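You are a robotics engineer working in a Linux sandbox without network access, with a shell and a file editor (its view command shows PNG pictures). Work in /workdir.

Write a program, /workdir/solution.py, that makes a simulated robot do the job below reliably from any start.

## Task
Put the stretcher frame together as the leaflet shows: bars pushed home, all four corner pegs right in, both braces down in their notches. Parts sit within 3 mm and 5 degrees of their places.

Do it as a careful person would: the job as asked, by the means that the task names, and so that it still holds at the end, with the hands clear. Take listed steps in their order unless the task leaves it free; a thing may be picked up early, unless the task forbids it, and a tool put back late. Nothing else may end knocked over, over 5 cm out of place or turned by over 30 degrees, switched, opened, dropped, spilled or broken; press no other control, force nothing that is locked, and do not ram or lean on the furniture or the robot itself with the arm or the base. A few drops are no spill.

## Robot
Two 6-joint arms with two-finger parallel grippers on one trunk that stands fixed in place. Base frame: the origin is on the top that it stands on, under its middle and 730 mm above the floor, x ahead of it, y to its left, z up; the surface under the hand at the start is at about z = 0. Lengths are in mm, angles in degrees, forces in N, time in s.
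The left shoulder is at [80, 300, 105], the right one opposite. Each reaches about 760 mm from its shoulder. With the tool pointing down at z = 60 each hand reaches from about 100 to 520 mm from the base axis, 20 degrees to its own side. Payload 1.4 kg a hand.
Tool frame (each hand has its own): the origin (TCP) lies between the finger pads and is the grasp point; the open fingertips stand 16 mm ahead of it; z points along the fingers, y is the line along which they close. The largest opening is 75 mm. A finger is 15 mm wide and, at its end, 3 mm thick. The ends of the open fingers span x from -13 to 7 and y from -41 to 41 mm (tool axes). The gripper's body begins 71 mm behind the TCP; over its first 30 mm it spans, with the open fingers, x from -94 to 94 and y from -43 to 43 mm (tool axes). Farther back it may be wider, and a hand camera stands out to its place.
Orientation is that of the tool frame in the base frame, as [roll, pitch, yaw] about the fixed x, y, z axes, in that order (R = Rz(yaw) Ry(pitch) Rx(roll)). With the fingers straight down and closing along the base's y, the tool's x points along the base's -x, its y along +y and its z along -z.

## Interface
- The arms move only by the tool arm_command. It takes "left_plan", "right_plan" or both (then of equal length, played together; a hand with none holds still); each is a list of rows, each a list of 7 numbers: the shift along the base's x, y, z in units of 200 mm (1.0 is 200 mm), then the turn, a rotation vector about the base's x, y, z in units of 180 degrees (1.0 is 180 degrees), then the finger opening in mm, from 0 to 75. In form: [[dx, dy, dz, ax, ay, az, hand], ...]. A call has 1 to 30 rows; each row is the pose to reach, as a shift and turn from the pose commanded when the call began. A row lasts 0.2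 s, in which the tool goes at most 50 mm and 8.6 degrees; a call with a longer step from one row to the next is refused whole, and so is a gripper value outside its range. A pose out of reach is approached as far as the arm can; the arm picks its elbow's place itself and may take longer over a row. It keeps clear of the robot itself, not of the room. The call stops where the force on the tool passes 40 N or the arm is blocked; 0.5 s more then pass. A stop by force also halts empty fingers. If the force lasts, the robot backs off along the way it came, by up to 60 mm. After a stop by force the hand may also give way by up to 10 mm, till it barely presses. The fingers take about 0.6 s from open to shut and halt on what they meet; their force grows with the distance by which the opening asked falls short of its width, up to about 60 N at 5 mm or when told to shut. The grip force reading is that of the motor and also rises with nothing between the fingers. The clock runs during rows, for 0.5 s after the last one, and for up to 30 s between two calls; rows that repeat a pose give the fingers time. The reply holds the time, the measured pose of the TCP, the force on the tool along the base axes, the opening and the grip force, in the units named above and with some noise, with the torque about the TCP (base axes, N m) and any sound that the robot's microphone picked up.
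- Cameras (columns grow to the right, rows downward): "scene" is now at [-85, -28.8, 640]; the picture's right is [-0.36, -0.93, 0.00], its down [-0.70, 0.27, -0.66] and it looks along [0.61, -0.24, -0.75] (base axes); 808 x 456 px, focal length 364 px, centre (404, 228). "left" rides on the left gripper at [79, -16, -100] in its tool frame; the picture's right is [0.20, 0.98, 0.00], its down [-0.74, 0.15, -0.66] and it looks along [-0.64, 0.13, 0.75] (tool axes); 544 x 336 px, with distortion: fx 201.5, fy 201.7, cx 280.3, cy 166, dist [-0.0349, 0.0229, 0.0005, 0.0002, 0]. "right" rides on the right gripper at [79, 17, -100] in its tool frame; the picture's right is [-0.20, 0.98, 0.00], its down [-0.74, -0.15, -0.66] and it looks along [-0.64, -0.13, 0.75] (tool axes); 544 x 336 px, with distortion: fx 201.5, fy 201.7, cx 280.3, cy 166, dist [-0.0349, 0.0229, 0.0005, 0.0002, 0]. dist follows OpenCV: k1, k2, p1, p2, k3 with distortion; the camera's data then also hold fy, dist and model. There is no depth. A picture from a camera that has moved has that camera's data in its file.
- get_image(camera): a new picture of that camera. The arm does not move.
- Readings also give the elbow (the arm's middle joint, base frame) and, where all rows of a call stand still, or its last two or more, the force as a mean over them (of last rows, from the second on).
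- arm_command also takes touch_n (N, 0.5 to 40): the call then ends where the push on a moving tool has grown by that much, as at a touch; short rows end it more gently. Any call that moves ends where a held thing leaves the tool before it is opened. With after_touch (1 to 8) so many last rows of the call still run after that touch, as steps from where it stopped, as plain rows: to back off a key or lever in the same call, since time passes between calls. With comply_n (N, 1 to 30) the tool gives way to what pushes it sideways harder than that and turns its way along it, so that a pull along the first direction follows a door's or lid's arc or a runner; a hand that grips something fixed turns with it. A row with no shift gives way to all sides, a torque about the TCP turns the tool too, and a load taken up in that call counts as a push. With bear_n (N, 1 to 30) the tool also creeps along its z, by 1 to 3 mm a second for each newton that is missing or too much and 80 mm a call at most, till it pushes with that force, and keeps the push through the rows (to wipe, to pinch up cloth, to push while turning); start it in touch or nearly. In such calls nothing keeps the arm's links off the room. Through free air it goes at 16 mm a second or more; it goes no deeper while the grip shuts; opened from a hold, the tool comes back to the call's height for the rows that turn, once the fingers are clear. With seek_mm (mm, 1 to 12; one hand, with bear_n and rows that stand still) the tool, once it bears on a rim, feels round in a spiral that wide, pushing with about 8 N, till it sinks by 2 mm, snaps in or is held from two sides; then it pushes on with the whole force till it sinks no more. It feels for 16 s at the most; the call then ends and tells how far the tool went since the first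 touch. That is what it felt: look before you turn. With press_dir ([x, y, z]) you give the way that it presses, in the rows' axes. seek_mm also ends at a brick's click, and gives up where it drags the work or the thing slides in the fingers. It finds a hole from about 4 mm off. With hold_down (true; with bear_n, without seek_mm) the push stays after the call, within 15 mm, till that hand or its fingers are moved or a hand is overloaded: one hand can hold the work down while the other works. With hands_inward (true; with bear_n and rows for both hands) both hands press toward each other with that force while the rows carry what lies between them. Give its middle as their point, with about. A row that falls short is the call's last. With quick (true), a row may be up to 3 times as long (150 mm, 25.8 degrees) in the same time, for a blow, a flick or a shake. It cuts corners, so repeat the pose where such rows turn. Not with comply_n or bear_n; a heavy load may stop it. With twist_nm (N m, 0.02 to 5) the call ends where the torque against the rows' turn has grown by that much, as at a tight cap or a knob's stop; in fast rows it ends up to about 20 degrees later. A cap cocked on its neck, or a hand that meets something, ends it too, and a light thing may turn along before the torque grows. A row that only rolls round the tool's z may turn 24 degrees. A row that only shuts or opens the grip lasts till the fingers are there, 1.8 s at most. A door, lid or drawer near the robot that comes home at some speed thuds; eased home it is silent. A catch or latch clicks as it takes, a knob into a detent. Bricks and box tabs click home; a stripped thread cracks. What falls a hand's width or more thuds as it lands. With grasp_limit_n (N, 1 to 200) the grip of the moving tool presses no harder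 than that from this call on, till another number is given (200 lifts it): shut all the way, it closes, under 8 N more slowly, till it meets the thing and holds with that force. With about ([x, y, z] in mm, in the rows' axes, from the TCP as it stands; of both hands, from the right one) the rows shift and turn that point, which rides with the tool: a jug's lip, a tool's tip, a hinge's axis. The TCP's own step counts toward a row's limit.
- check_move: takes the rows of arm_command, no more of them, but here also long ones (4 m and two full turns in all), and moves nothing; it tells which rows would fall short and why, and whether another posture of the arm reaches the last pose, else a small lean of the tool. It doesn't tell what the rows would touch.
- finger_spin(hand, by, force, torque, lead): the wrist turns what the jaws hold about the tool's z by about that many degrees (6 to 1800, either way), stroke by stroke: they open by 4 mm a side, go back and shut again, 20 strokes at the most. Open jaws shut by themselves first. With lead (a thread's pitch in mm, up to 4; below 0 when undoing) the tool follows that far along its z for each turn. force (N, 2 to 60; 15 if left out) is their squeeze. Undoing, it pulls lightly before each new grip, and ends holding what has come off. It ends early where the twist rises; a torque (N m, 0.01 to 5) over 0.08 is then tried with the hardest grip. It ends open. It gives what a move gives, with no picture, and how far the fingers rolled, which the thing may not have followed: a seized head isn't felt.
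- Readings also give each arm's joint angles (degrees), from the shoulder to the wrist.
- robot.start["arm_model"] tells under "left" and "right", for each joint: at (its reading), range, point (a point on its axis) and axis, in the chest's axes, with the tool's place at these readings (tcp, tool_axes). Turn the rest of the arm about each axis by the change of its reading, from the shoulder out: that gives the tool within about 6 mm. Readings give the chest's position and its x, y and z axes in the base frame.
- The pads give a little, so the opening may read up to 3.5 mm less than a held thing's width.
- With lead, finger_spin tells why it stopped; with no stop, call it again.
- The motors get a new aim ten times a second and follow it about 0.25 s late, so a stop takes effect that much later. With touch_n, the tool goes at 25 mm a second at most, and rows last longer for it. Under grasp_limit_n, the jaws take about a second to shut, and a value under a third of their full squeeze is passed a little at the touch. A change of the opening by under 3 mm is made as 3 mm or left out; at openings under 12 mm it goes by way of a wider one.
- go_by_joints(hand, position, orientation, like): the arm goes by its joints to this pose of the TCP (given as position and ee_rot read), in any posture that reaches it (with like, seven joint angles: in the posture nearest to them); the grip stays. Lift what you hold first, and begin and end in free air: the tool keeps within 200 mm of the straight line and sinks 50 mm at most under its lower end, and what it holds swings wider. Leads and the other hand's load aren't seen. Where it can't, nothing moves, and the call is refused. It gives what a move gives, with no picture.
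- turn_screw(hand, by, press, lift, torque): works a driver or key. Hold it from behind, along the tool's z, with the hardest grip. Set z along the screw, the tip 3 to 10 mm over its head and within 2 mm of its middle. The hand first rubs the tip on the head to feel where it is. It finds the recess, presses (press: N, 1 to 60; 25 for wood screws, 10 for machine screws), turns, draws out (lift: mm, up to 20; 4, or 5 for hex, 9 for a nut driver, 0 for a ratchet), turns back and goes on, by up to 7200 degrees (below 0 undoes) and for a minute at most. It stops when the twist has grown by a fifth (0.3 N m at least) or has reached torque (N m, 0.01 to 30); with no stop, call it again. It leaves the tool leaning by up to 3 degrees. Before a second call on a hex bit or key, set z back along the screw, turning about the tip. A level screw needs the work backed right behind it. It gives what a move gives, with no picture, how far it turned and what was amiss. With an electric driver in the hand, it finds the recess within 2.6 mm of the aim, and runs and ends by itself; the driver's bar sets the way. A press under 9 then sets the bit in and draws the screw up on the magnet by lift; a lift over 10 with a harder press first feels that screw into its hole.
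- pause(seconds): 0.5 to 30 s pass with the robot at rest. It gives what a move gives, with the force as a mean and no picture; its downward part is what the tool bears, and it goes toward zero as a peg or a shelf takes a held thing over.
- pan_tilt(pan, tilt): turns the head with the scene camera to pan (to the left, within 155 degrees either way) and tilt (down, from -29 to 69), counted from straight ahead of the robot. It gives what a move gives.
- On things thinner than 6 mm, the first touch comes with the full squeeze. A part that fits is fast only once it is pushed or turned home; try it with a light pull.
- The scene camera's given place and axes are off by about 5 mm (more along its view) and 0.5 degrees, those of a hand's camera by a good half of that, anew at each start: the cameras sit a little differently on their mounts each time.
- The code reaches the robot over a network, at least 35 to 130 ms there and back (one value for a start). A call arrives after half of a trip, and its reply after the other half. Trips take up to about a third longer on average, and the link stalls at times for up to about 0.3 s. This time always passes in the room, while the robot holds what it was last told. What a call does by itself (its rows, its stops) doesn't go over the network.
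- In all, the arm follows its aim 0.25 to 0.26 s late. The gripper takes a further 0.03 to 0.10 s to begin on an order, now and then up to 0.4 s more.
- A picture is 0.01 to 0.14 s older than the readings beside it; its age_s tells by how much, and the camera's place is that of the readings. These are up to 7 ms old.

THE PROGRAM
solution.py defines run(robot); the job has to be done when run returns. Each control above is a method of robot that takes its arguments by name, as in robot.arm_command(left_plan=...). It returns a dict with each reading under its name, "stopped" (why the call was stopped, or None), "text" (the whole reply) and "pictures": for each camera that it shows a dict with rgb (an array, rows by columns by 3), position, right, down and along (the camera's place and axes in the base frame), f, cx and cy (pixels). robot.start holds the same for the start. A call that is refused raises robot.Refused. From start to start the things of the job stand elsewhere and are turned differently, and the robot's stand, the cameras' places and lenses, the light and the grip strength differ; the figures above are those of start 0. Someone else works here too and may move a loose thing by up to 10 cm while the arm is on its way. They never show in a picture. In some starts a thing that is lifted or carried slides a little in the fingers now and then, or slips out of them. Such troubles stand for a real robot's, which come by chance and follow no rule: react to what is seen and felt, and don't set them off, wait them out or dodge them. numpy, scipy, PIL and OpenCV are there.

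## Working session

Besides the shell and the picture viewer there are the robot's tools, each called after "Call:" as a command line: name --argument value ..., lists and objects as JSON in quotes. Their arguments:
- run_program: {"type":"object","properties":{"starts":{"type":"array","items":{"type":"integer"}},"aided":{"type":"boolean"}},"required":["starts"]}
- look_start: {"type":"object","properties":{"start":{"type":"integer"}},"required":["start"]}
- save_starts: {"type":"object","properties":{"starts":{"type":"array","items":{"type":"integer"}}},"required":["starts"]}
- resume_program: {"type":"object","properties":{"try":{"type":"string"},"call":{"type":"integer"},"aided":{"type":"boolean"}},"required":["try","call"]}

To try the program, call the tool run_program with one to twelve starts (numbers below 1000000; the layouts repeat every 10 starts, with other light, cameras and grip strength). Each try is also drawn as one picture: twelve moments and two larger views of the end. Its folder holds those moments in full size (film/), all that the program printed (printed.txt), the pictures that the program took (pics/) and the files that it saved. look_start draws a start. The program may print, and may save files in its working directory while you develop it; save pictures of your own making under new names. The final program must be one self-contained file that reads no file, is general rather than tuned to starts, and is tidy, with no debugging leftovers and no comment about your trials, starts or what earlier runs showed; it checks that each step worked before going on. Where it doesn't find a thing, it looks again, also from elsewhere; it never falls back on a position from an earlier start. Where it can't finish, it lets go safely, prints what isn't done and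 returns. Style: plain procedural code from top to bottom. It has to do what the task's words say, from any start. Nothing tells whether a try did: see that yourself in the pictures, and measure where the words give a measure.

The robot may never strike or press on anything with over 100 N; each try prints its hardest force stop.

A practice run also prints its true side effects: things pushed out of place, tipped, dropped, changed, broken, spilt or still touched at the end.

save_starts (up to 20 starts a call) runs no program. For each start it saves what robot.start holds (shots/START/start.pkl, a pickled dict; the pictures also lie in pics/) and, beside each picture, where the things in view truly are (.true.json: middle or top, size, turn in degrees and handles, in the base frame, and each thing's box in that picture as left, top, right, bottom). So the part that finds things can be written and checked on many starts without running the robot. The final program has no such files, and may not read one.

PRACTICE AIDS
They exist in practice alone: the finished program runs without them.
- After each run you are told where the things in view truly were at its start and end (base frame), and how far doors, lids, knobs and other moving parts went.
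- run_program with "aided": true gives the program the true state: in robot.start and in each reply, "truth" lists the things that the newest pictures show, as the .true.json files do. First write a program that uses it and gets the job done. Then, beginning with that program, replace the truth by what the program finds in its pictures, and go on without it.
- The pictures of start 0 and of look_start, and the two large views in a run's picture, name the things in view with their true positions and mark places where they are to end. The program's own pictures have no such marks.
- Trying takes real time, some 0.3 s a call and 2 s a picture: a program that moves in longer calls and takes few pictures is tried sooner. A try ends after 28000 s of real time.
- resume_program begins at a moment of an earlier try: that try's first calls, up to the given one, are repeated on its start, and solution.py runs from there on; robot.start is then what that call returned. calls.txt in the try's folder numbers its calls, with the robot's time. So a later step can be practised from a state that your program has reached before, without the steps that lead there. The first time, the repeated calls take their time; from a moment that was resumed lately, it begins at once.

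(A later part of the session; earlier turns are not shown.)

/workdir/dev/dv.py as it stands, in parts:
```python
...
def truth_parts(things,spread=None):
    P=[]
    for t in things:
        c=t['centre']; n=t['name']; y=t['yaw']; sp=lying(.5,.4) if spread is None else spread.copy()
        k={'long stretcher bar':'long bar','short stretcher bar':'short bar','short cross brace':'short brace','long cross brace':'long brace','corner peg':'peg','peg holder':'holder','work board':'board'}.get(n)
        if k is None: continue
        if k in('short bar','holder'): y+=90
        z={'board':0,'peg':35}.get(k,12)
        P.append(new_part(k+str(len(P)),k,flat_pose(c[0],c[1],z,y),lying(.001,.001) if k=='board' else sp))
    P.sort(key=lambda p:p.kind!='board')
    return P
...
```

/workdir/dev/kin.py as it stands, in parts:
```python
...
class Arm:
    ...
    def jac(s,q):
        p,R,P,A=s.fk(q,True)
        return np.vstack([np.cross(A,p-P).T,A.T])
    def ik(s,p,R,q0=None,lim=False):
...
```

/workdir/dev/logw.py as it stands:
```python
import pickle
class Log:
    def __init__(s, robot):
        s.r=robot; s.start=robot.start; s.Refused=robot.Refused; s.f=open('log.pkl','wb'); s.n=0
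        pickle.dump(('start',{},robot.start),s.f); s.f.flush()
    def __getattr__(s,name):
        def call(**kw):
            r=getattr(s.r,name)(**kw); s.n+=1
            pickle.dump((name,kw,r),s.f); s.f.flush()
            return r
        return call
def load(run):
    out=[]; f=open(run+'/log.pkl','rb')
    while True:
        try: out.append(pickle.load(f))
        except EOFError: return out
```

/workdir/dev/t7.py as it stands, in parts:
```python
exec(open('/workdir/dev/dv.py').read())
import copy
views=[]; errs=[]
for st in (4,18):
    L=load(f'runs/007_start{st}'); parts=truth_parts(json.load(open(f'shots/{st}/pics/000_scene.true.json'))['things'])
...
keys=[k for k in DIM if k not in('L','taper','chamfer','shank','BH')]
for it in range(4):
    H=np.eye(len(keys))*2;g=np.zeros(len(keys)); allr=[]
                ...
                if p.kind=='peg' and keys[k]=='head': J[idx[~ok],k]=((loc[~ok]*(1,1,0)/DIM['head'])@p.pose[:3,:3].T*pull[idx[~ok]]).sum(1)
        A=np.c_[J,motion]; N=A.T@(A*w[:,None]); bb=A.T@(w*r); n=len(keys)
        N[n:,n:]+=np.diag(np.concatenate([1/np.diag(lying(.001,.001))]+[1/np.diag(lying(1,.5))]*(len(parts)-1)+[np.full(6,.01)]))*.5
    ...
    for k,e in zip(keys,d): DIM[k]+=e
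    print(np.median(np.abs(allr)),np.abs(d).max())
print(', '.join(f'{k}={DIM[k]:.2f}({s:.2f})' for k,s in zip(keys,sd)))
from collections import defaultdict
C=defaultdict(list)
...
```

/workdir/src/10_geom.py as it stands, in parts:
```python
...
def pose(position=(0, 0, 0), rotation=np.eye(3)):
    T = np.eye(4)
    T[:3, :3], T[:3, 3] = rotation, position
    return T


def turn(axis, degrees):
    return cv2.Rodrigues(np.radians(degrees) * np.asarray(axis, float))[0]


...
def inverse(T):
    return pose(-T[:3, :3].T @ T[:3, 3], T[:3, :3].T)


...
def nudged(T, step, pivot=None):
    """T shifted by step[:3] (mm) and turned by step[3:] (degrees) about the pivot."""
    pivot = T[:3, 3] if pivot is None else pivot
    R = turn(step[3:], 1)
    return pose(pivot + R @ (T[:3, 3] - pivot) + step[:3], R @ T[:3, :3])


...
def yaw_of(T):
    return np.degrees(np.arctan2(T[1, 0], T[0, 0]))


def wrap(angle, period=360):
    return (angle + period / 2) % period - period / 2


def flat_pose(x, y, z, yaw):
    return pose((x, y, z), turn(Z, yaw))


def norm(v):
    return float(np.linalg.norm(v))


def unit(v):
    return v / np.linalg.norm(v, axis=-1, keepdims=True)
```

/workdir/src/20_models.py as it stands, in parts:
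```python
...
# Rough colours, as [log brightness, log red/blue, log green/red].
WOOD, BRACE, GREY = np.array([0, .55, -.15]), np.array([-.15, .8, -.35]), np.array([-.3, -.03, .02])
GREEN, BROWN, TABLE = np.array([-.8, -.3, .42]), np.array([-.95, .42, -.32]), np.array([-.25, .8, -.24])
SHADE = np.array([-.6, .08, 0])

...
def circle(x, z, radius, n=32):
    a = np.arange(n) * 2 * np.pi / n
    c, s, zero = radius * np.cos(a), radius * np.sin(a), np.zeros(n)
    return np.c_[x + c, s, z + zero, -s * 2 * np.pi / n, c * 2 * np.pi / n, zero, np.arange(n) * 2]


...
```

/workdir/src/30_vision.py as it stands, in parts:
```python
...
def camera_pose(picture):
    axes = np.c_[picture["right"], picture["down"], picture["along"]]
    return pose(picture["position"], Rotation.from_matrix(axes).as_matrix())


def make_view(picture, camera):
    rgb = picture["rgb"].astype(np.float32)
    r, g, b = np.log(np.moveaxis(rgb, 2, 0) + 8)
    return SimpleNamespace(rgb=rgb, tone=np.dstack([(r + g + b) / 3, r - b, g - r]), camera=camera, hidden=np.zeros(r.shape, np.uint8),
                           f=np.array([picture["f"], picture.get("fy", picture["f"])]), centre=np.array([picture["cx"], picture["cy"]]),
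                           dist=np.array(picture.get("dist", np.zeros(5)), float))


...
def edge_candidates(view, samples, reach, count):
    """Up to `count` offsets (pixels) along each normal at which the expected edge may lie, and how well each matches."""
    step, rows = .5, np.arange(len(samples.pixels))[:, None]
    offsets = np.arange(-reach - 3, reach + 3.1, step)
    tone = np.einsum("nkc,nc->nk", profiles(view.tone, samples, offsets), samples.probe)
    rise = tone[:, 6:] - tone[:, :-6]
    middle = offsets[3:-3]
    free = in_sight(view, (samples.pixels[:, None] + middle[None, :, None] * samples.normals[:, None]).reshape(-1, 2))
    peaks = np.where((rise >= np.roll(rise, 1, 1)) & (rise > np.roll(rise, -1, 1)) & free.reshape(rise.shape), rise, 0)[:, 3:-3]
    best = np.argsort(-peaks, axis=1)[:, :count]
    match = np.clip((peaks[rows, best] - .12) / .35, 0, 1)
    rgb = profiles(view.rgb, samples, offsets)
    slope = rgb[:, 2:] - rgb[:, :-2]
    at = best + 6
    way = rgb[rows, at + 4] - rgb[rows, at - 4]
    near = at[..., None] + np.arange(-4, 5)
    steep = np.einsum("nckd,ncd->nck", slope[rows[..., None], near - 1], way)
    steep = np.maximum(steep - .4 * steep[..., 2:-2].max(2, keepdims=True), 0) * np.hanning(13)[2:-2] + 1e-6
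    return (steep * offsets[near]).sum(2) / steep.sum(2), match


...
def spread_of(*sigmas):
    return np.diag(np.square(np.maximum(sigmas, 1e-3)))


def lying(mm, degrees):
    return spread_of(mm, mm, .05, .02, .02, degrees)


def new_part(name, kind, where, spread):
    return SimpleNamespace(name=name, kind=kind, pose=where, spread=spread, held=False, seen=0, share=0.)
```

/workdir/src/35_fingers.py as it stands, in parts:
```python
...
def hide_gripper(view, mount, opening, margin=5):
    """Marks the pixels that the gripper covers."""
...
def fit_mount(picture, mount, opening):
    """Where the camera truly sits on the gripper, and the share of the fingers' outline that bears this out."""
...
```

```bash
cd /workdir; sed -i 's/return SimpleNamespace(rgb=rgb, tone=/return SimpleNamespace(rgb=rgb, light=(rgb \/ 255) ** GAMMA, tone=/; s/rgb = profiles(view.rgb, samples, offsets)/rgb = profiles(view.light, samples, offsets)/; s/^COLOUR_SPREAD = .*/&\nGAMMA = 2.2/; s/np.hanning(13)\[2:-2\] + 1e-6/np.hanning(13)[2:-2] + 1e-12/' src/30_vision.py
python3 - <<'EOF'
s=open('/workdir/dev/t7.py').read()
s=s[:s.index('from collections')]
s=s.replace("import copy\n","import copy\nGAMMA=float(sys.argv[1])\n").replace("for it in range(4)","keys+=['f'];DIM['f']=0\nfor it in range(6)")
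s=s.replace("        A=np.c_[J,motion]","        J[:,-1]=((S.pixels-v.centre)*S.normals).sum(1)/100\n        A=np.c_[J,motion]").replace("    print(np.median(np.abs(allr))","    for v,_,_ in views: v.f=v.f*(1+d[-1]/100)\n    if it==5: print(np.median(np.abs(allr))").replace("({s:.2f})","")
open('/workdir/dev/t7.py','w').write(s)
EOF
(python3 dev/t7.py 1.5 > tmp/a.txt &  python3 dev/t7.py 2.2 > tmp/b.txt; wait); cat tmp/a.txt tmp/b.txt
```

```text
0.11436634058999932 0.0477971720079659
slot0=7.16, slot1=14.01, slotx=113.96, notch=12.57, floor=9.47, hole=4.05, thole=3.74, ten0=6.79, ten1=13.48, tip=119.86, tipz=12.13, sh=83.95, lap=12.66, lapz=4.81, H=20.48, W=17.86, bh=10.22, bw=11.86, sb=119.25, lb=149.71, hh=21.40, hw=20.19, hl=101.36, head=7.18, headh=11.06, hx=132.16, thx=102.11, tw=17.80, BL=438.87, BW=174.71, bhole=4.00, f=0.25
0.1165454165784135 0.048269540435619644
slot0=7.13, slot1=14.14, slotx=113.89, notch=12.56, floor=9.54, hole=4.15, thole=3.85, ten0=6.89, ten1=13.57, tip=119.78, tipz=12.21, sh=83.94, lap=12.62, lapz=4.97, H=20.60, W=17.81, bh=10.42, bw=11.79, sb=119.22, lb=149.69, hh=21.57, hw=20.18, hl=101.33, head=7.20, headh=11.22, hx=132.19, thx=102.08, tw=17.75, BL=438.94, BW=174.87, bhole=4.00, f=0.14
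```

```bash
cd /workdir; sed -i 's/^GAMMA = 2.2/GAMMA = 1.5/' src/30_vision.py; python3 - <<'EOF'
import re
f='/workdir/src/20_models.py'; s=open(f).read()
i=s.index('DIM = '); j=s.index('# Rough')
s=s[:i]+'''DIM = dict(slot0=7.1, slot1=14.0, slotx=114, notch=12.55, floor=9.5, hole=4.05, thole=3.8, ten0=6.9, ten1=13.5, tip=119.8,
           tipz=12.1, taper=4.0, chamfer=3.0, sh=84.0, lap=12.6, lapz=4.9, H=20.5, W=17.9, bh=10.3, bw=11.9, sb=119.2, lb=149.5,
           hh=22.5, hw=20.0, hl=100.3, head=7.25, headh=11.5, shank=3.5, L=150.0, hx=132.1, thx=102.05, tw=17.8, BL=440.0, BW=175.0, BH=12.0)

'''+s[j:]
s=s.replace("np.array([0, .55, -.15]), np.array([-.15, .8, -.35]), np.array([-.3, -.03, .02])","np.array([.15, .45, -.16]), np.array([-.05, .68, -.29]), np.array([0., 0, 0])")
s=s.replace("np.array([-.8, -.3, .42]), np.array([-.95, .42, -.32]), np.array([-.25, .8, -.24])","np.array([-.65, -.22, .36]), np.array([-.8, .44, -.28]), np.array([-.1, .66, -.23])").replace("SHADE = np.array([-.6, .08, 0])","SHADE = np.array([-.65, .05, -.02])")
open(f,'w').write(s)
EOF
sed -i "s/'peg':35/'peg':34.5/" dev/dv.py
sed -n '1,/^pickle.dump/p' dev/t7.py > dev/t7a.py; python3 dev/t7a.py 1.5; cat > dev/t8.py <<'EOF'
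exec(open('/workdir/dev/dv.py').read())
from kin import Arm
errs=pickle.load(open('tmp/errs.pkl','rb'))
for st0 in (4,18):
  A=Arm(pickle.load(open(f'shots/{st0}/start.pkl','rb')),'right')
  for st,h,q,T,Tt,last in errs[1::2] :
    if st!=st0 or h!='right': continue
    q=A.ik(T[:3,3],T[:3,:3],q[A.idx])[0]; q2=A.ik(Tt[:3,3],Tt[:3,:3],q)[0]
    J=A.jac(q);J[:3]/=1000
    print(st,q.round(0),q2-q,gap(Tt,T)[:3],np.sign(J.T@np.r_[last['right_ft_force'],last['right_moment']]).astype(int))
EOF
python3 dev/t8.py
```

```text
4 [ 0. 23. 93. 65. 89.  1.] [-0.51  0.46 -0.64  0.44 -1.55 -0.45] [1.03 1.31 0.27] [ 1 -1 -1 -1 -1  1]
4 [-33. -16. 133.  43.  77. -31.] [-0.39  0.2  -0.07  0.09 -1.64 -0.13] [ 1.55  2.65 -0.02] [ 1 -1 -1 -1 -1  1]
4 [ 31. -19. 135.  43. 102.  28.] [-1.09 -0.19  0.23  0.12 -1.61 -0.84] [-1.57 -1.23 -0.9 ] [-1  1  1  1  1 -1]
4 [ 33.   0. 119.  61.  91. -25.] [-0.59 -0.51  0.43 -0.14 -0.78 -0.18] [-1.17 -0.93 -0.08] [-1  1  1  1  1  1]
4 [ 43.   4. 116.  38.  99.  22.] [-0.97 -0.42  0.46  0.31 -1.63 -0.68] [-1.81 -3.47 -0.57] [-1 -1 -1 -1  1  1]
4 [ 42.  22.  95.  41.  82. -17.] [-0.52 -0.24  0.2   0.71 -1.29 -0.51] [-2.49 -2.73  0.2 ] [-1  1  1  1  1  1]
4 [54. 27. 82. 47. 93.  9.] [-0.51 -0.13  0.23  0.6  -1.36 -0.39] [-1.78 -3.05 -0.86] [ 1  1  1  1 -1  1]
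4 [ 30.  34.  73.  59.  83. -28.] [-0.86  0.5  -1.09  1.39 -1.18 -0.69] [ 0.79 -3.66  1.04] [-1  1  1  1  1  1]
4 [-44.   5. 114.  39.  81. -23.] [-0.37  0.64 -0.54  0.33 -1.67 -0.29] [ 2.45  1.01 -0.78] [-1 -1 -1 -1  1 -1]
4 [-43.  29.  83.  50.  97.  17.] [-0.57  0.72 -1.09  1.   -1.57 -0.07] [ 0.44 -0.19 -0.46] [ 1  1  1  1  1 -1]
4 [-48.  38.  68.  51.  98.  19.] [-0.25  0.82 -1.23  1.01 -1.79 -0.12] [ 2.62  1.57 -1.27] [-1  1  1  1  1 -1]
4 [-14.  29.  69.  81.  91. -14.] [-0.42  0.36 -0.66  0.36 -1.49 -0.44] [1.4  1.06 0.29] [ 1 -1 -1 -1  1  1]
4 [ 11.  -5. 104.  82.  90. -79.] [-0.72 -0.09 -0.34  0.66 -1.47 -0.55] [-1.86  0.9   0.86] [ 1 -1 -1 -1 -1 -1]
4 [  6.  27.  85.  69.  90. -83.] [-0.74  0.04 -0.4   0.62 -1.4  -0.53] [-0.77 -0.97  0.52] [-1  1  1  1 -1  1]
4 [18. 31. 77. 63. 92. 18.] [-0.57  0.06 -0.35  0.7  -1.51 -0.53] [-1.38 -0.49  1.4 ] [ 1  1  1  1 -1 -1]
4 [ -0.  -4. 122.  62.  89.  -1.] [-1.27  0.23 -0.31  0.18 -1.57 -1.03] [ 0.81 -0.7   0.57] [-1 -1 -1 -1  1 -1]
18 [ 0. 22. 93. 65. 90. -1.] [-0.91  1.66 -2.17  2.07 -2.18  0.87] [1.03 1.87 0.69] [ 1 -1 -1 -1  1 -1]
18 [-26.   3. 116.  62.  90. -25.] [-0.8   0.98 -1.11  1.17 -2.68  1.51] [2.11 5.19 0.41] [ 1 -1 -1 -1  1 -1]
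18 [ -2. -21. 136.  45.  89.  -2.] [-1.22  1.66 -1.08  0.82 -2.34  1.07] [ 0.93  2.95 -0.58] [-1 -1 -1 -1  1 -1]
18 [ 19.  -9. 128.  61.  91.  78.] [-1.58  0.96 -0.76  0.87 -1.89  0.29] [1.1  0.03 1.44] [ 1  1  1  1  1 -1]
18 [37. 19. 96. 64. 91. 37.] [-1.83  1.45 -1.69  1.92 -1.82  0.61] [ 3.25 -3.38  0.69] [-1  1  1  1  1 -1]
18 [ 34.  16.  99.  47.  79. -33.] [-1.35  1.42 -1.83  2.48 -1.93  0.79] [-0.45 -3.58 -1.03] [ 1  1  1  1 -1  1]
18 [49. 22. 92. 56. 93. 18.] [-1.75  1.44 -1.62  2.18 -2.2   0.63] [ 1.93 -4.28 -1.22] [-1  1  1  1  1 -1]
18 [47. 33. 75. 43. 92.  3.] [-1.74  1.82 -2.5   3.07 -2.08  0.66] [ 4.47 -7.69 -4.89] [-1  1  1  1  1  1]
18 [-39.  23.  92.  65.  90. -39.] [-0.72  1.26 -1.75  1.93 -2.5   1.92] [ 1.55  4.22 -0.15] [ 1 -1 -1 -1  1 -1]
18 [-36.  23.  89.  54.  97.  33.] [-0.88  1.32 -2.05  2.61 -2.54  1.49] [0.39 2.71 0.57] [-1  1  1  1  1 -1]
18 [-60.  34.  74.  59.  84. -28.] [-0.76  0.89 -1.27  1.79 -2.41  1.91] [ 0.61  4.05 -0.95] [-1  1  1  1  1  1]
18 [-28.  38.  67.  59. 102.  39.] [-0.74  1.66 -2.7   2.89 -2.46  1.38] [-0.09  2.27 -1.43] [ 1  1  1  1 -1 -1]
18 [18. 13. 84. 82. 90. 17.] [-1.28  1.57 -2.08  2.05 -2.1   0.82] [0.77 0.39 2.27] [ 1 -1 -1 -1 -1  1]
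18 [-10.  -5. 104.  82.  90.  79.] [-1.14  1.5  -1.74  1.93 -2.4   1.08] [1.97 2.05 3.94] [ 1 -1 -1 -1 -1  1]
18 [-6. 27. 85. 68. 90. 83.] [-2.73  2.07 -3.84  3.13 -1.11 -1.86] [  2.47 -15.71   4.4 ] [ 1  1  1  1 -1 -1]
18 [-19.  32.  75.  62.  88. -18.] [-1.1   1.54 -2.38  2.45 -2.07  1.55] [-1.31 -0.35 -0.24] [-1  1  1  1  1  1]
```

```bash
cd /workdir; cat > src/40_arm.py <<'EOF'

# ---------------------------------------------------------------- the arms
# "Read" poses are those of the motors; "true" poses are those that the hand's camera shows.

JOINTS = [0, 1, 3, 4, 5, 6]
STIFFNESS = np.radians([80, 80, 80, 10, 10, 10]) * 1000  # N mm per degree
DOWN = np.diag([-1., 1, -1])


class Trouble(Exception):
    """A step went wrong."""


def read_pose(reply, hand):
    return pose(reply[hand + "_position"], Rotation.from_euler("xyz", reply[hand + "_ee_rot"], degrees=True).as_matrix())


def new_arm(robot, hand):
    start = robot.start
    model, chest = start["arm_model"][hand], np.round(start["chest position"]) * Z
    pick = lambda key: np.array(model[key], float)[JOINTS]
    arm = SimpleNamespace(robot=robot, hand=hand, zero=pick("at"), limits=pick("range"), points=pick("point") + chest, axes=unit(pick("axis")),
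                          tool=pose(model["tcp"] + chest, Rotation.from_matrix(np.transpose(model["tool_axes"])).as_matrix()),
                          lag=np.outer((1, -1), (.55, 1.15, 1., .85, .75, .8)), way=np.zeros(6), sightings=[], learned=None, load=None,
                          grip=75., mount=inverse(read_pose(start, hand)) @ camera_pose(start["pictures"][hand]))
    take_reading(arm, start)
    arm.aim = arm.q.copy()
    return arm


def forward(arm, q):
    """The tool's pose at these joint angles, and its motion (mm, degrees) per degree of each joint."""
    R, t, points, axes = np.eye(3), np.zeros(3), np.zeros((6, 3)), np.zeros((6, 3))
    for i in range(6):
        points[i], axes[i] = R @ arm.points[i] + t, R @ arm.axes[i]
        R = R @ turn(arm.axes[i], q[i] - arm.zero[i])
        t = points[i] - R @ arm.points[i]
    T = pose(t, R) @ arm.tool
    return T, np.vstack([np.radians(np.cross(axes, T[:3, 3] - points)).T, axes.T])


def joints_for(arm, goal, q=None):
    """The joint angles for a read pose, or None if it is beyond the arm's length."""
    if q is None:
        bearing = np.degrees(np.arctan2(*(goal[:2, 3] - arm.points[0, :2])[::-1])) * arm.axes[0, 2]
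        q = np.array([bearing, 25, 85, 60, 90, 0])
        q[5] = yaw_of(inverse(forward(arm, q)[0]) @ goal) * np.sign(arm.axes[5] @ arm.tool[:3, 2])
    scale = np.array([1, 1, 1, 4, 4, 4])
    for _ in range(25):
        T, J = forward(arm, q)
        miss, J = gap(goal, T) * scale, J * scale[:, None]
        if norm(miss) < .01:
            return q
        step = np.linalg.solve(J.T @ J + .001 * np.eye(6), J.T @ miss)
        q = q + step * min(1, 20 / np.abs(step).max())
    return None


def leeway(arm, q):
    """Degrees left to the nearest joint stop or to a stretched elbow."""
    return -1 if q is None else min((q - arm.limits[:, 0]).min(), (arm.limits[:, 1] - q).min(), q[2] - 22)


def take_reading(arm, reply):
    arm.read = read_pose(reply, arm.hand)
    angles = np.array(reply[arm.hand + "_joint angles"])[JOINTS]
    q = joints_for(arm, arm.read, angles)
    arm.q = angles if q is None else q
    arm.opening, arm.force = reply[arm.hand + "_opening"], np.array(reply[arm.hand + "_ft_force"])
    arm.reply = reply


# The difference between true and read poses is learned from the pictures, as a Gaussian process over postures and time.

def error_terms(arm, q):
    T, J = forward(arm, q)
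    base = np.eye(6)
    base[:3, 3:] = np.radians(np.cross(np.eye(3), T[:3, 3] - arm.points[0])).T
    return np.c_[J * 1.5, base * (6, 6, 3, 1, 1, 1), np.kron(np.eye(2), T[:3, :3]) * (1, 1, 1, .4, .4, .4)], J


def error_covariance(a, b):
    """a, b: (joint angles, count of the sighting, fixed terms, Jacobians), each an array over sightings."""
    apart = (((a[0][:, None] - b[0][None]) * (1, 1, 1, 1, 1, .4)) ** 2).sum(2)
    drift = .5 ** 2 * np.exp(-apart / 5000) + .17 ** 2 * np.exp(-np.sqrt(apart) / 20 - np.abs(a[1][:, None] - b[1][None]) / 2)
    rows = lambda terms: terms.reshape(6 * len(terms), -1)
    return rows(a[2]) @ rows(b[2]).T + np.kron(drift, np.ones((6, 6))) * (rows(a[3]) @ rows(b[3]).T)


def learn_error(arm, true, spread):
    count = arm.sightings[-1][1] + 1 if arm.sightings else 0
    arm.sightings = arm.sightings[-69:] + [(arm.q, count, *error_terms(arm, arm.q), gap(true, arm.read), spread)]
    columns = [np.array(c) for c in zip(*arm.sightings)]
    covariance = error_covariance(columns, columns)
    for i, noise in enumerate(columns[5]):
        covariance[6 * i:6 * i + 6, 6 * i:6 * i + 6] += noise + spread_of(.1, .1, .1, .04, .04, .04)
    arm.learned = columns, np.linalg.solve(covariance, columns[4].ravel())


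def error_at(arm, q):
    if arm.learned is None:
        return np.zeros(6)
    columns, weights = arm.learned
    here = [np.array([c]) for c in (q, columns[1][-1], *error_terms(arm, q))]
    return error_covariance(here, columns) @ weights


def true_pose(arm):
    return nudged(arm.read, error_at(arm, arm.q))


def joints_for_true(arm, goal, q=None):
    for _ in range(2):
        rough = joints_for(arm, goal, q) if q is None else q
        q = None if rough is None else joints_for(arm, nudged(goal, -error_at(arm, rough)), rough)
        if q is None:
            return None
    return q


def send(arm, aims, rest=3):
    """Plays these joint aims, one a row, and holds the last for `rest` rows more."""
    rows, last = [], arm.aim
    for aim in aims:
        aim = np.clip(aim, arm.limits[:, 0] + .3, arm.limits[:, 1] - .3)
        step = gap(forward(arm, aim)[0], forward(arm, last)[0])
        count = int(max(norm(step[:3]) / 42, norm(step[3:]) / 7.5)) + 1
        rows += list(np.linspace(last, aim, count + 1)[1:])
        last = aim
    rows += [last] * rest
    for first in range(0, len(rows), 30):
        origin = forward(arm, arm.aim)[0]
        plan = [[*(gap(forward(arm, q)[0], origin) / (200, 200, 200, 180, 180, 180)).tolist(), arm.grip] for q in rows[first:first + 30]]
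        reply = arm.robot.arm_command(**{arm.hand + "_plan": plan})
        arm.aim = rows[first:first + 30][-1]
        take_reading(arm, reply)
        if reply["stopped"]:
            arm.aim = arm.q.copy()
            raise Trouble(f"the {arm.hand} arm stopped: {reply['stopped']}")


def lag_for(arm, way):
    return np.where(way > 0, arm.lag[0], np.where(way < 0, arm.lag[1], arm.aim - arm.q))


def follow(arm, path, free=True, rest=4):
    """Takes the joints along the path, aiming ahead of each by as much as its friction holds it back."""
    aims, turning_point, begin = [], arm.q.copy(), arm.q.copy()
    way = np.zeros(6)
    for q in path:
        goes = np.abs(q - turning_point) > np.where((q - turning_point) * way > 0, 0, .06)
        way = np.where(goes, np.sign(q - turning_point), way)
        turning_point = np.where(goes, q, turning_point)
        aims.append(turning_point + lag_for(arm, way))
    last_leg = path[-1] - (path[-6] if len(path) > 5 else begin)
    send(arm, aims, rest)
    arm.way = np.where(way != 0, way, arm.way)
    if free:
        for j in np.flatnonzero((last_leg * way > .5) & (np.abs(arm.q - path[-1]) < 1)):
            arm.lag[int(way[j] < 0), j] += .3 * (path[-1][j] - arm.q[j])


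def trim(arm, q, mm=.6, degrees=.4, rounds=5):
    """Works the joints through their friction till the tool is this near to where the angles q would put it."""
    goal = forward(arm, q)[0]
    scale = np.repeat((1 / mm, 1 / degrees), 3)
    for _ in range(rounds):
        miss = gap(goal, arm.read)
        if norm(miss[:3]) < mm and norm(miss[3:]) < degrees:
            return True
        J, miss = forward(arm, arm.q)[1] * scale[:, None], miss * scale
        best, step = np.inf, None
        for chosen in range(1, 64):
            used = (chosen >> np.arange(6)) & 1
            trial = np.linalg.solve((J * used).T @ (J * used) + .01 * np.eye(6), (J * used).T @ miss)
            unsure = np.array([.08, .13, .13, .08, .06, .08]) * used * np.where(trial * arm.way > 0, 1, 1.6)
            cost = ((miss - J @ trial) ** 2).sum() + ((J * unsure) ** 2).sum()
            if cost < best:
                best, step = cost, trial
        way = np.sign(step) * (np.abs(step) > .01)
        aim = np.where(way * arm.way >= 0, arm.aim + step, arm.q + step + .85 * lag_for(arm, way))
        arm.way = np.where(way != 0, way, arm.way)
        send(arm, [(arm.aim + aim) / 2, aim], 3)
    return False


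def between(a, b, mm, degrees):
    step = gap(b, a)
    count = int(max(norm(step[:3]) / mm, norm(step[3:]) / degrees)) + 1
    return [nudged(a, step * (i + 1) / count) for i in range(count)]


def glide(arm, *goals, pace=8, free=True, rest=4):
    """Takes the tool in straight lines through these true poses, `pace` mm a row."""
    path, last, q = [], arm.read, arm.q
    for goal in goals:
        end = joints_for_true(arm, goal, q)
        if leeway(arm, end) < 0:
            raise Trouble(f"the {arm.hand} arm can't reach {goal[:3, 3].round()}")
        for T in between(last, forward(arm, end)[0], pace, pace / 3):
            q = joints_for(arm, T, q)
            if q is None:
                raise Trouble(f"the {arm.hand} arm has no straight way to {goal[:3, 3].round()}")
            path.append(q)
        last = T
    follow(arm, path, free, rest)
    return q


def set_grip(arm, opening):
    arm.grip = float(opening)
    send(arm, [], 5)


def lifted(T, mm):
    return nudged(T, np.r_[0, 0, mm, 0, 0, 0])

EOF
cat > src/50_look.py <<'EOF'

# ---------------------------------------------------------------- looking with a hand's camera

def picture_of(robot, camera):
    return robot.get_image(camera=camera)["pictures"][camera]


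def look(arm, parts, doubt=None):
    """Fits the parts to a new picture of this hand's camera, and so learns where the hand truly is."""
    tool = true_pose(arm)
    view = make_view(picture_of(arm.robot, arm.hand), tool @ arm.mount)
    hide_gripper(view, arm.mount, arm.opening)
    for part in parts[1:]:
        if part is arm.load:
            part.pose, part.spread = tool @ arm.in_hand, spread_of(.7, .7, .7, .7, .7, .7)
        else:
            part.spread = part.spread + (lying(*doubt[part.name]) if doubt and part.name in doubt else lying(.25, .1))
    known = len(arm.sightings) > 2
    spread = fit(view, parts, spread_of(3, 3, 3, 1.2, 1.2, 1.2) if known else spread_of(7, 7, 6, 3, 3, 3), tool[:3, 3])
    seen = view.camera @ inverse(arm.mount)
    learn_error(arm, seen, spread)
    if arm.load:
        arm.in_hand = inverse(seen) @ arm.load.pose
    DEBUG(arm, view, parts, gap(seen, tool))
    return view

EOF
cat > dev/dbg.py <<'EOF'

import pickle, os
np.set_printoptions(precision=1,suppress=True,linewidth=220)
class Log:
    def __init__(s, robot):
        s.r=robot; s.start=robot.start; s.Refused=robot.Refused; s.f=open('log.pkl','wb'); Log.n=0
        pickle.dump(('start',{},robot.start),s.f); s.f.flush()
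    def __getattr__(s,name):
        def call(**kw):
            r=getattr(s.r,name)(**kw); Log.n+=1
            pickle.dump((name,kw,r),s.f); s.f.flush()
            if 'truth' in r: Log.truth=r['truth']
            return r
        return call
def overlay(view,s=2):
    im=cv2.resize(view.rgb.astype(np.uint8)[:,:,::-1],None,fx=s,fy=s,interpolation=cv2.INTER_CUBIC)
    if hasattr(view,'debug'):
        samples,offsets,match,motion,step,good=view.debug
        px=samples.pixels+samples.normals*(motion@step)[:,None]
        for p,g,w in zip(px,good,samples.weight):
            cv2.circle(im,tuple(np.round(((p+.5)*s-.5)*8).astype(int)),7,((0,200,0) if w>.5 else (200,200,0)) if g else (0,0,255),-1,cv2.LINE_AA,3)
    return im
def DEBUG(arm,view,parts,d):
    os.makedirs('ov',exist_ok=True)
    cv2.imwrite(f'ov/{Log.n:04d}.jpg',overlay(view))
    print(f'  [{Log.n}] look',arm.hand[0] if arm else 's',d,' '.join(f'{p.name}:{p.seen:.0f}/{p.share:.1f}' for p in parts if p.seen>12))
def xyy(T): return np.r_[T[:3,3],yaw_of(T)]
def truth_parts(things):
    P=[]
    for t,name in zip([t for t in things if t['name'] not in('leaflet','tape measure')],['A','B','S1','S2','sb','lb','p0','p1','p2','p3','x','x']):
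        c=t['centre']; n=t['name']; y=t['yaw']
        k={'long stretcher bar':'long bar','short stretcher bar':'short bar','short cross brace':'short brace','long cross brace':'long brace','corner peg':'peg','peg holder':'holder','work board':'board'}.get(n)
        if k in('short bar','holder'): y+=90
        z={'board':0,'peg':34.5}.get(k,12)
        P.append(new_part(k if name=='x' else name,k,flat_pose(c[0],c[1],z,wrap(y,180) if abs(wrap(y,180))<60 else 90+wrap(y-90,180)),lying(.001,.001) if k=='board' else lying(.6,.4)))
    P.sort(key=lambda p:p.kind!='board')
    return P
EOF
cat > dev/e1.py <<'EOF'

def grasp_pose(along, tilt, tips, flip=0):
    R = turn(Z, flip) @ turn(Y, -tilt) @ DOWN
    low = min((R @ p)[2] for p in ((6.6, 0, 15.7), (-5.5, 0, 15)))
    return pose((along, 0, tips - low), R)

def run(robot):
    robot=Log(robot)
    parts=truth_parts(robot.start['truth'] if isinstance(robot.start['truth'],list) else robot.start['truth']['things']); P={p.name:p for p in parts}
    arm=new_arm(robot,'right')
    arm.mount,s=fit_mount(robot.start['pictures']['right'],arm.mount,75); print(s)
    T=lifted(arm.read,10)
    take_reading(arm,robot.go_by_joints(hand='right',position=T[:3,3].tolist(),orientation=Rotation.from_matrix(T[:3,:3]).as_euler('xyz',degrees=True).tolist()))
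    arm.aim=joints_for(arm,T,arm.q)
    def go(T,pace=8,tr=True,**k):
        q=glide(arm,T,pace=pace,**k); e=gap(forward(arm,q)[0],arm.read); n=Log.n
        if tr: trim(arm,q)
        print('go',T[:3,3],e,'->',gap(forward(arm,q)[0],arm.read),Log.n-n)
    go(pose((330,-300,110),DOWN),25); look(arm,parts)
    S=P['S2']; A=P['A']; G=grasp_pose(-45,0,4)
    go(lifted(S.pose@G,60),25); look(arm,parts)
    go(lifted(S.pose@G,25)); look(arm,parts)
    go(S.pose@G); look(arm,parts); print(gap(S.pose@G,true_pose(arm)))
    set_grip(arm,0); look(arm,parts,{'S2':(1,1)}); print(arm.opening,gap(S.pose@G,true_pose(arm)))
    arm.load=S; S.held=True; arm.in_hand=inverse(true_pose(arm))@S.pose
    go(lifted(true_pose(arm),12)); look(arm,parts); print(gap(inverse(arm.in_hand),G))
    def slot(d,z,out=1): return A.pose@flat_pose(132+out,-102-d,z,-90)
    def rel(): 
        g=gap(inverse(slot(0,0,0))@S.pose,np.eye(4)); print('   rel',g,'A',xyy(A.pose),'F',arm.force,arm.aim-arm.q,[k for k in arm.reply if 'sound' in k or 'hear' in k])
    for z in (12,4):
        go(slot(42,z)@inverse(arm.in_hand)); look(arm,parts); rel()
    go(slot(42,1)@inverse(arm.in_hand)); look(arm,parts); rel()
    for d in (40,35,30,25,20,15,10,5,0,-3):
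        go(slot(d,0)@inverse(arm.in_hand),2,False,free=False); look(arm,parts,{'A':(2,1)}); rel()
    set_grip(arm,60); arm.load=None; S.held=False
    S.pose=flat_pose(*S.pose[:2,3],12,yaw_of(S.pose)); S.spread=lying(1,1)
    go(lifted(true_pose(arm),40)); look(arm,parts,{'A':(2,1)}); rel()
    go(pose((270,-190,70),DOWN)); look(arm,parts); rel()
EOF
cat src/[0-9]*.py dev/dbg.py dev/e1.py > solution.py
```

```text
(no output)
```

Call:
run_program --starts '[0]' --aided true

```text
start 0: the program ran to its end; ended at 122 s after 87 calls; force stops 0; side effects: none; picture: runs/008_start0/film.png
truly, at the start (base frame, mm): long stretcher bar middle [250.0, -305.0, 23.0], turned 90.0 degrees; long stretcher bar middle [375.0, -680.0, 23.0], turned -179.0 degrees; short stretcher bar middle [385.0, -530.0, 23.0], turned 88.0 degrees; short stretcher bar middle [365.0, -80.0, 23.0], turned 92.0 degrees; short cross brace middle [375.0, -605.0, 18.0], turned 180.0 degrees; long cross brace middle [375.0, -5.0, 18.0], turned 180.0 degrees; corner peg middle [460.0, 80.0, 32.0], turned 90.0 degrees; corner peg middle [410.0, 80.0, 32.0], turned 90.0 degrees; corner peg middle [360.0, 80.0, 32.0], turned 90.0 degrees; corner peg middle [310.0, 80.0, 32.0], turned 90.0 degrees; leaflet middle [17.0, -629.0, 133.0], turned 89.0 degrees; peg holder middle [385.0, 80.0, 24.0], turned 90.0 degrees; work board middle [375.0, -305.0, 6.0], turned 90.0 degrees
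truly, at the end (base frame, mm): long stretcher bar middle [254.0, -340.0, 23.0], turned 87.0 degrees; long stretcher bar middle [375.0, -680.0, 23.0], turned -179.0 degrees; short stretcher bar middle [385.0, -530.0, 23.0], turned 88.0 degrees; short stretcher bar middle [364.0, -180.0, 23.0], turned 86.0 degrees; short cross brace middle [375.0, -605.0, 18.0], turned -180.0 degrees; long cross brace middle [375.0, -5.0, 18.0], turned -180.0 degrees; corner peg middle [460.0, 80.0, 32.0], turned 90.0 degrees; corner peg middle [410.0, 80.0, 32.0], turned 90.0 degrees; corner peg middle [360.0, 80.0, 32.0], turned 90.0 degrees; corner peg middle [310.0, 80.0, 32.0], turned 90.0 degrees; work board middle [375.0, -305.0, 6.0], turned 90.0 degrees; peg holder middle [385.0, 80.0, 24.0], turned 90.0 degrees
7  0.  -0.1  0.2 -0. ] A:97/0.6 B:19/0.5 S1:64/1.0 S2:168/1.0 sb:14/1.0 lb:114/0.9
   rel [22.3  1.1  0.2  0.  -0.2 -0. ] A [ 255.3 -305.4   12.1   87. ] F [7.5 1.3 1. ] [ 0.3 -1.5  0.9 -0.6 -0.8  0.8] []
go [ 333.8 -176.3   31. ] [-3.  -0.1 -0.3 -0.   0.4 -0.1] -> [-3.  -0.1 -0.3 -0.   0.4 -0.1] 0
  [69] look r [ 0.3 -0.4  0.2  0.1  0.1  0. ] A:128/0.5 B:20/0.5 S1:62/1.0 S2:157/1.0 sb:14/0.9 lb:115/1.0
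   rel [18.5  1.5  0.6  0.1 -0.3  0.1] A [ 255.3 -306.    12.    87. ] F [7.7 0.9 0.5] [ 0.3 -1.7  1.2 -0.7 -0.9  0.8] []
go [ 328.7 -176.6   31. ] [-0.2  1.  -0.4 -0.1  0.3  0.1] -> [-0.2  1.  -0.4 -0.1  0.3  0.1] 0
  [71] look r [ 0.9 -0.5  0.   0.   0.1  0.1] A:183/0.6 B:28/0.6 S1:65/1.0 S2:140/1.0 lb:119/1.0
   rel [11.2  0.   0.5  0.1 -0.2 -0.1] A [ 255.4 -306.5   12.    87. ] F [6.6 0.7 1. ] [ 0.4 -1.   0.4 -0.5 -0.9  0.7] []
go [ 323.7 -176.8   31.1] [-0.8  0.1 -0.1 -0.3  0.   0.4] -> [-0.8  0.1 -0.1 -0.3  0.   0.4] 0
  [73] look r [ 0.6 -0.4  0.1 -0.  -0.1 -0. ] A:181/0.6 B:31/0.6 S1:68/1.0 S2:138/1.0 sb:12/1.0 lb:122/1.0
   rel [ 6.5  0.4  0.2  0.3 -0.1 -0.4] A [ 255.2 -306.5   12.    87. ] F [6.5 0.6 0.3] [ 0.5 -1.4  0.8 -0.4 -0.6  0.5] []
go [ 318.5 -176.6   31.1] [-1.1  1.8 -0.1 -0.1  0.2  0.2] -> [-1.1  1.8 -0.1 -0.1  0.2  0.2] 0
  [75] look r [-0.1  0.2  0.3  0.2  0.2  0.1] A:167/0.5 B:32/0.6 S1:72/1.0 S2:75/1.0 sb:14/1.0 lb:122/1.0
   rel [ 1.2 -0.4  0.4  0.3 -0.  -0.3] A [ 255.5 -307.    12.    87.2] F [7.  1.7 0.7] [ 0.6 -1.3  0.6 -0.6  0.8  0.9] []
go [ 315.4 -176.7   31.1] [-1.8  1.7 -0.1 -0.   0.3  0.3] -> [-1.8  1.7 -0.1 -0.   0.3  0.3] 0
  [77] look r [ 0.4 -0.   0.3  0.1  0.1 -0.1] A:275/0.7 B:35/0.6 S1:77/1.0 S2:78/1.0 sb:15/0.9 lb:119/1.0
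   rel [ 0.3 -0.6  0.7  0.1 -0.1 -0.5] A [ 254.5 -307.3   12.    87.2] F [6.8 0.9 0.7] [ 0.6 -1.3  0.7 -0.4  0.7  0.8] []
go [ 316.9 -177.9   71.7] [-0.4  1.4 -0.  -0.1  0.   0.1] -> [-0.1 -0.3 -0.3 -0.1  0.  -0.1] 1
  [81] look r [ 0.5 -1.3  0.  -0.1 -0.   0. ] A:151/0.6 B:54/0.8 S1:110/1.0 S2:112/1.0 sb:43/1.0 lb:175/1.0 holder:29/1.0
   rel [ 0.5 -0.9  0.   0.   0.  -0.5] A [ 254.7 -306.8   11.9   87.2] F [ 1.3 -0.8 -3.3] [ 0.2 -1.4 -0.9  0.6 -0.6  0.7] []
go [ 270. -190.   70.] [-0.8 -0.3 -1.2 -0.2  0.2  0.2] -> [ 0.3  0.1  0.3 -0.1  0.3 -0. ] 4
  [87] look r [ 0.6 -0.   0.2  0.1 -0.   0.1] A:255/0.6 B:62/0.9 S1:117/1.0 S2:79/1.0 sb:48/1.0 lb:165/1.0 p0:25/0.8 holder:46/1.0
   rel [-0.  -0.2  0.1 -0.   0.  -0.5] A [ 255.7 -307.2   11.8   87.1] F [4.2 1.5 0. ] [ 0.2 -1.   0.7  0.6  0.7  0.8] []
```

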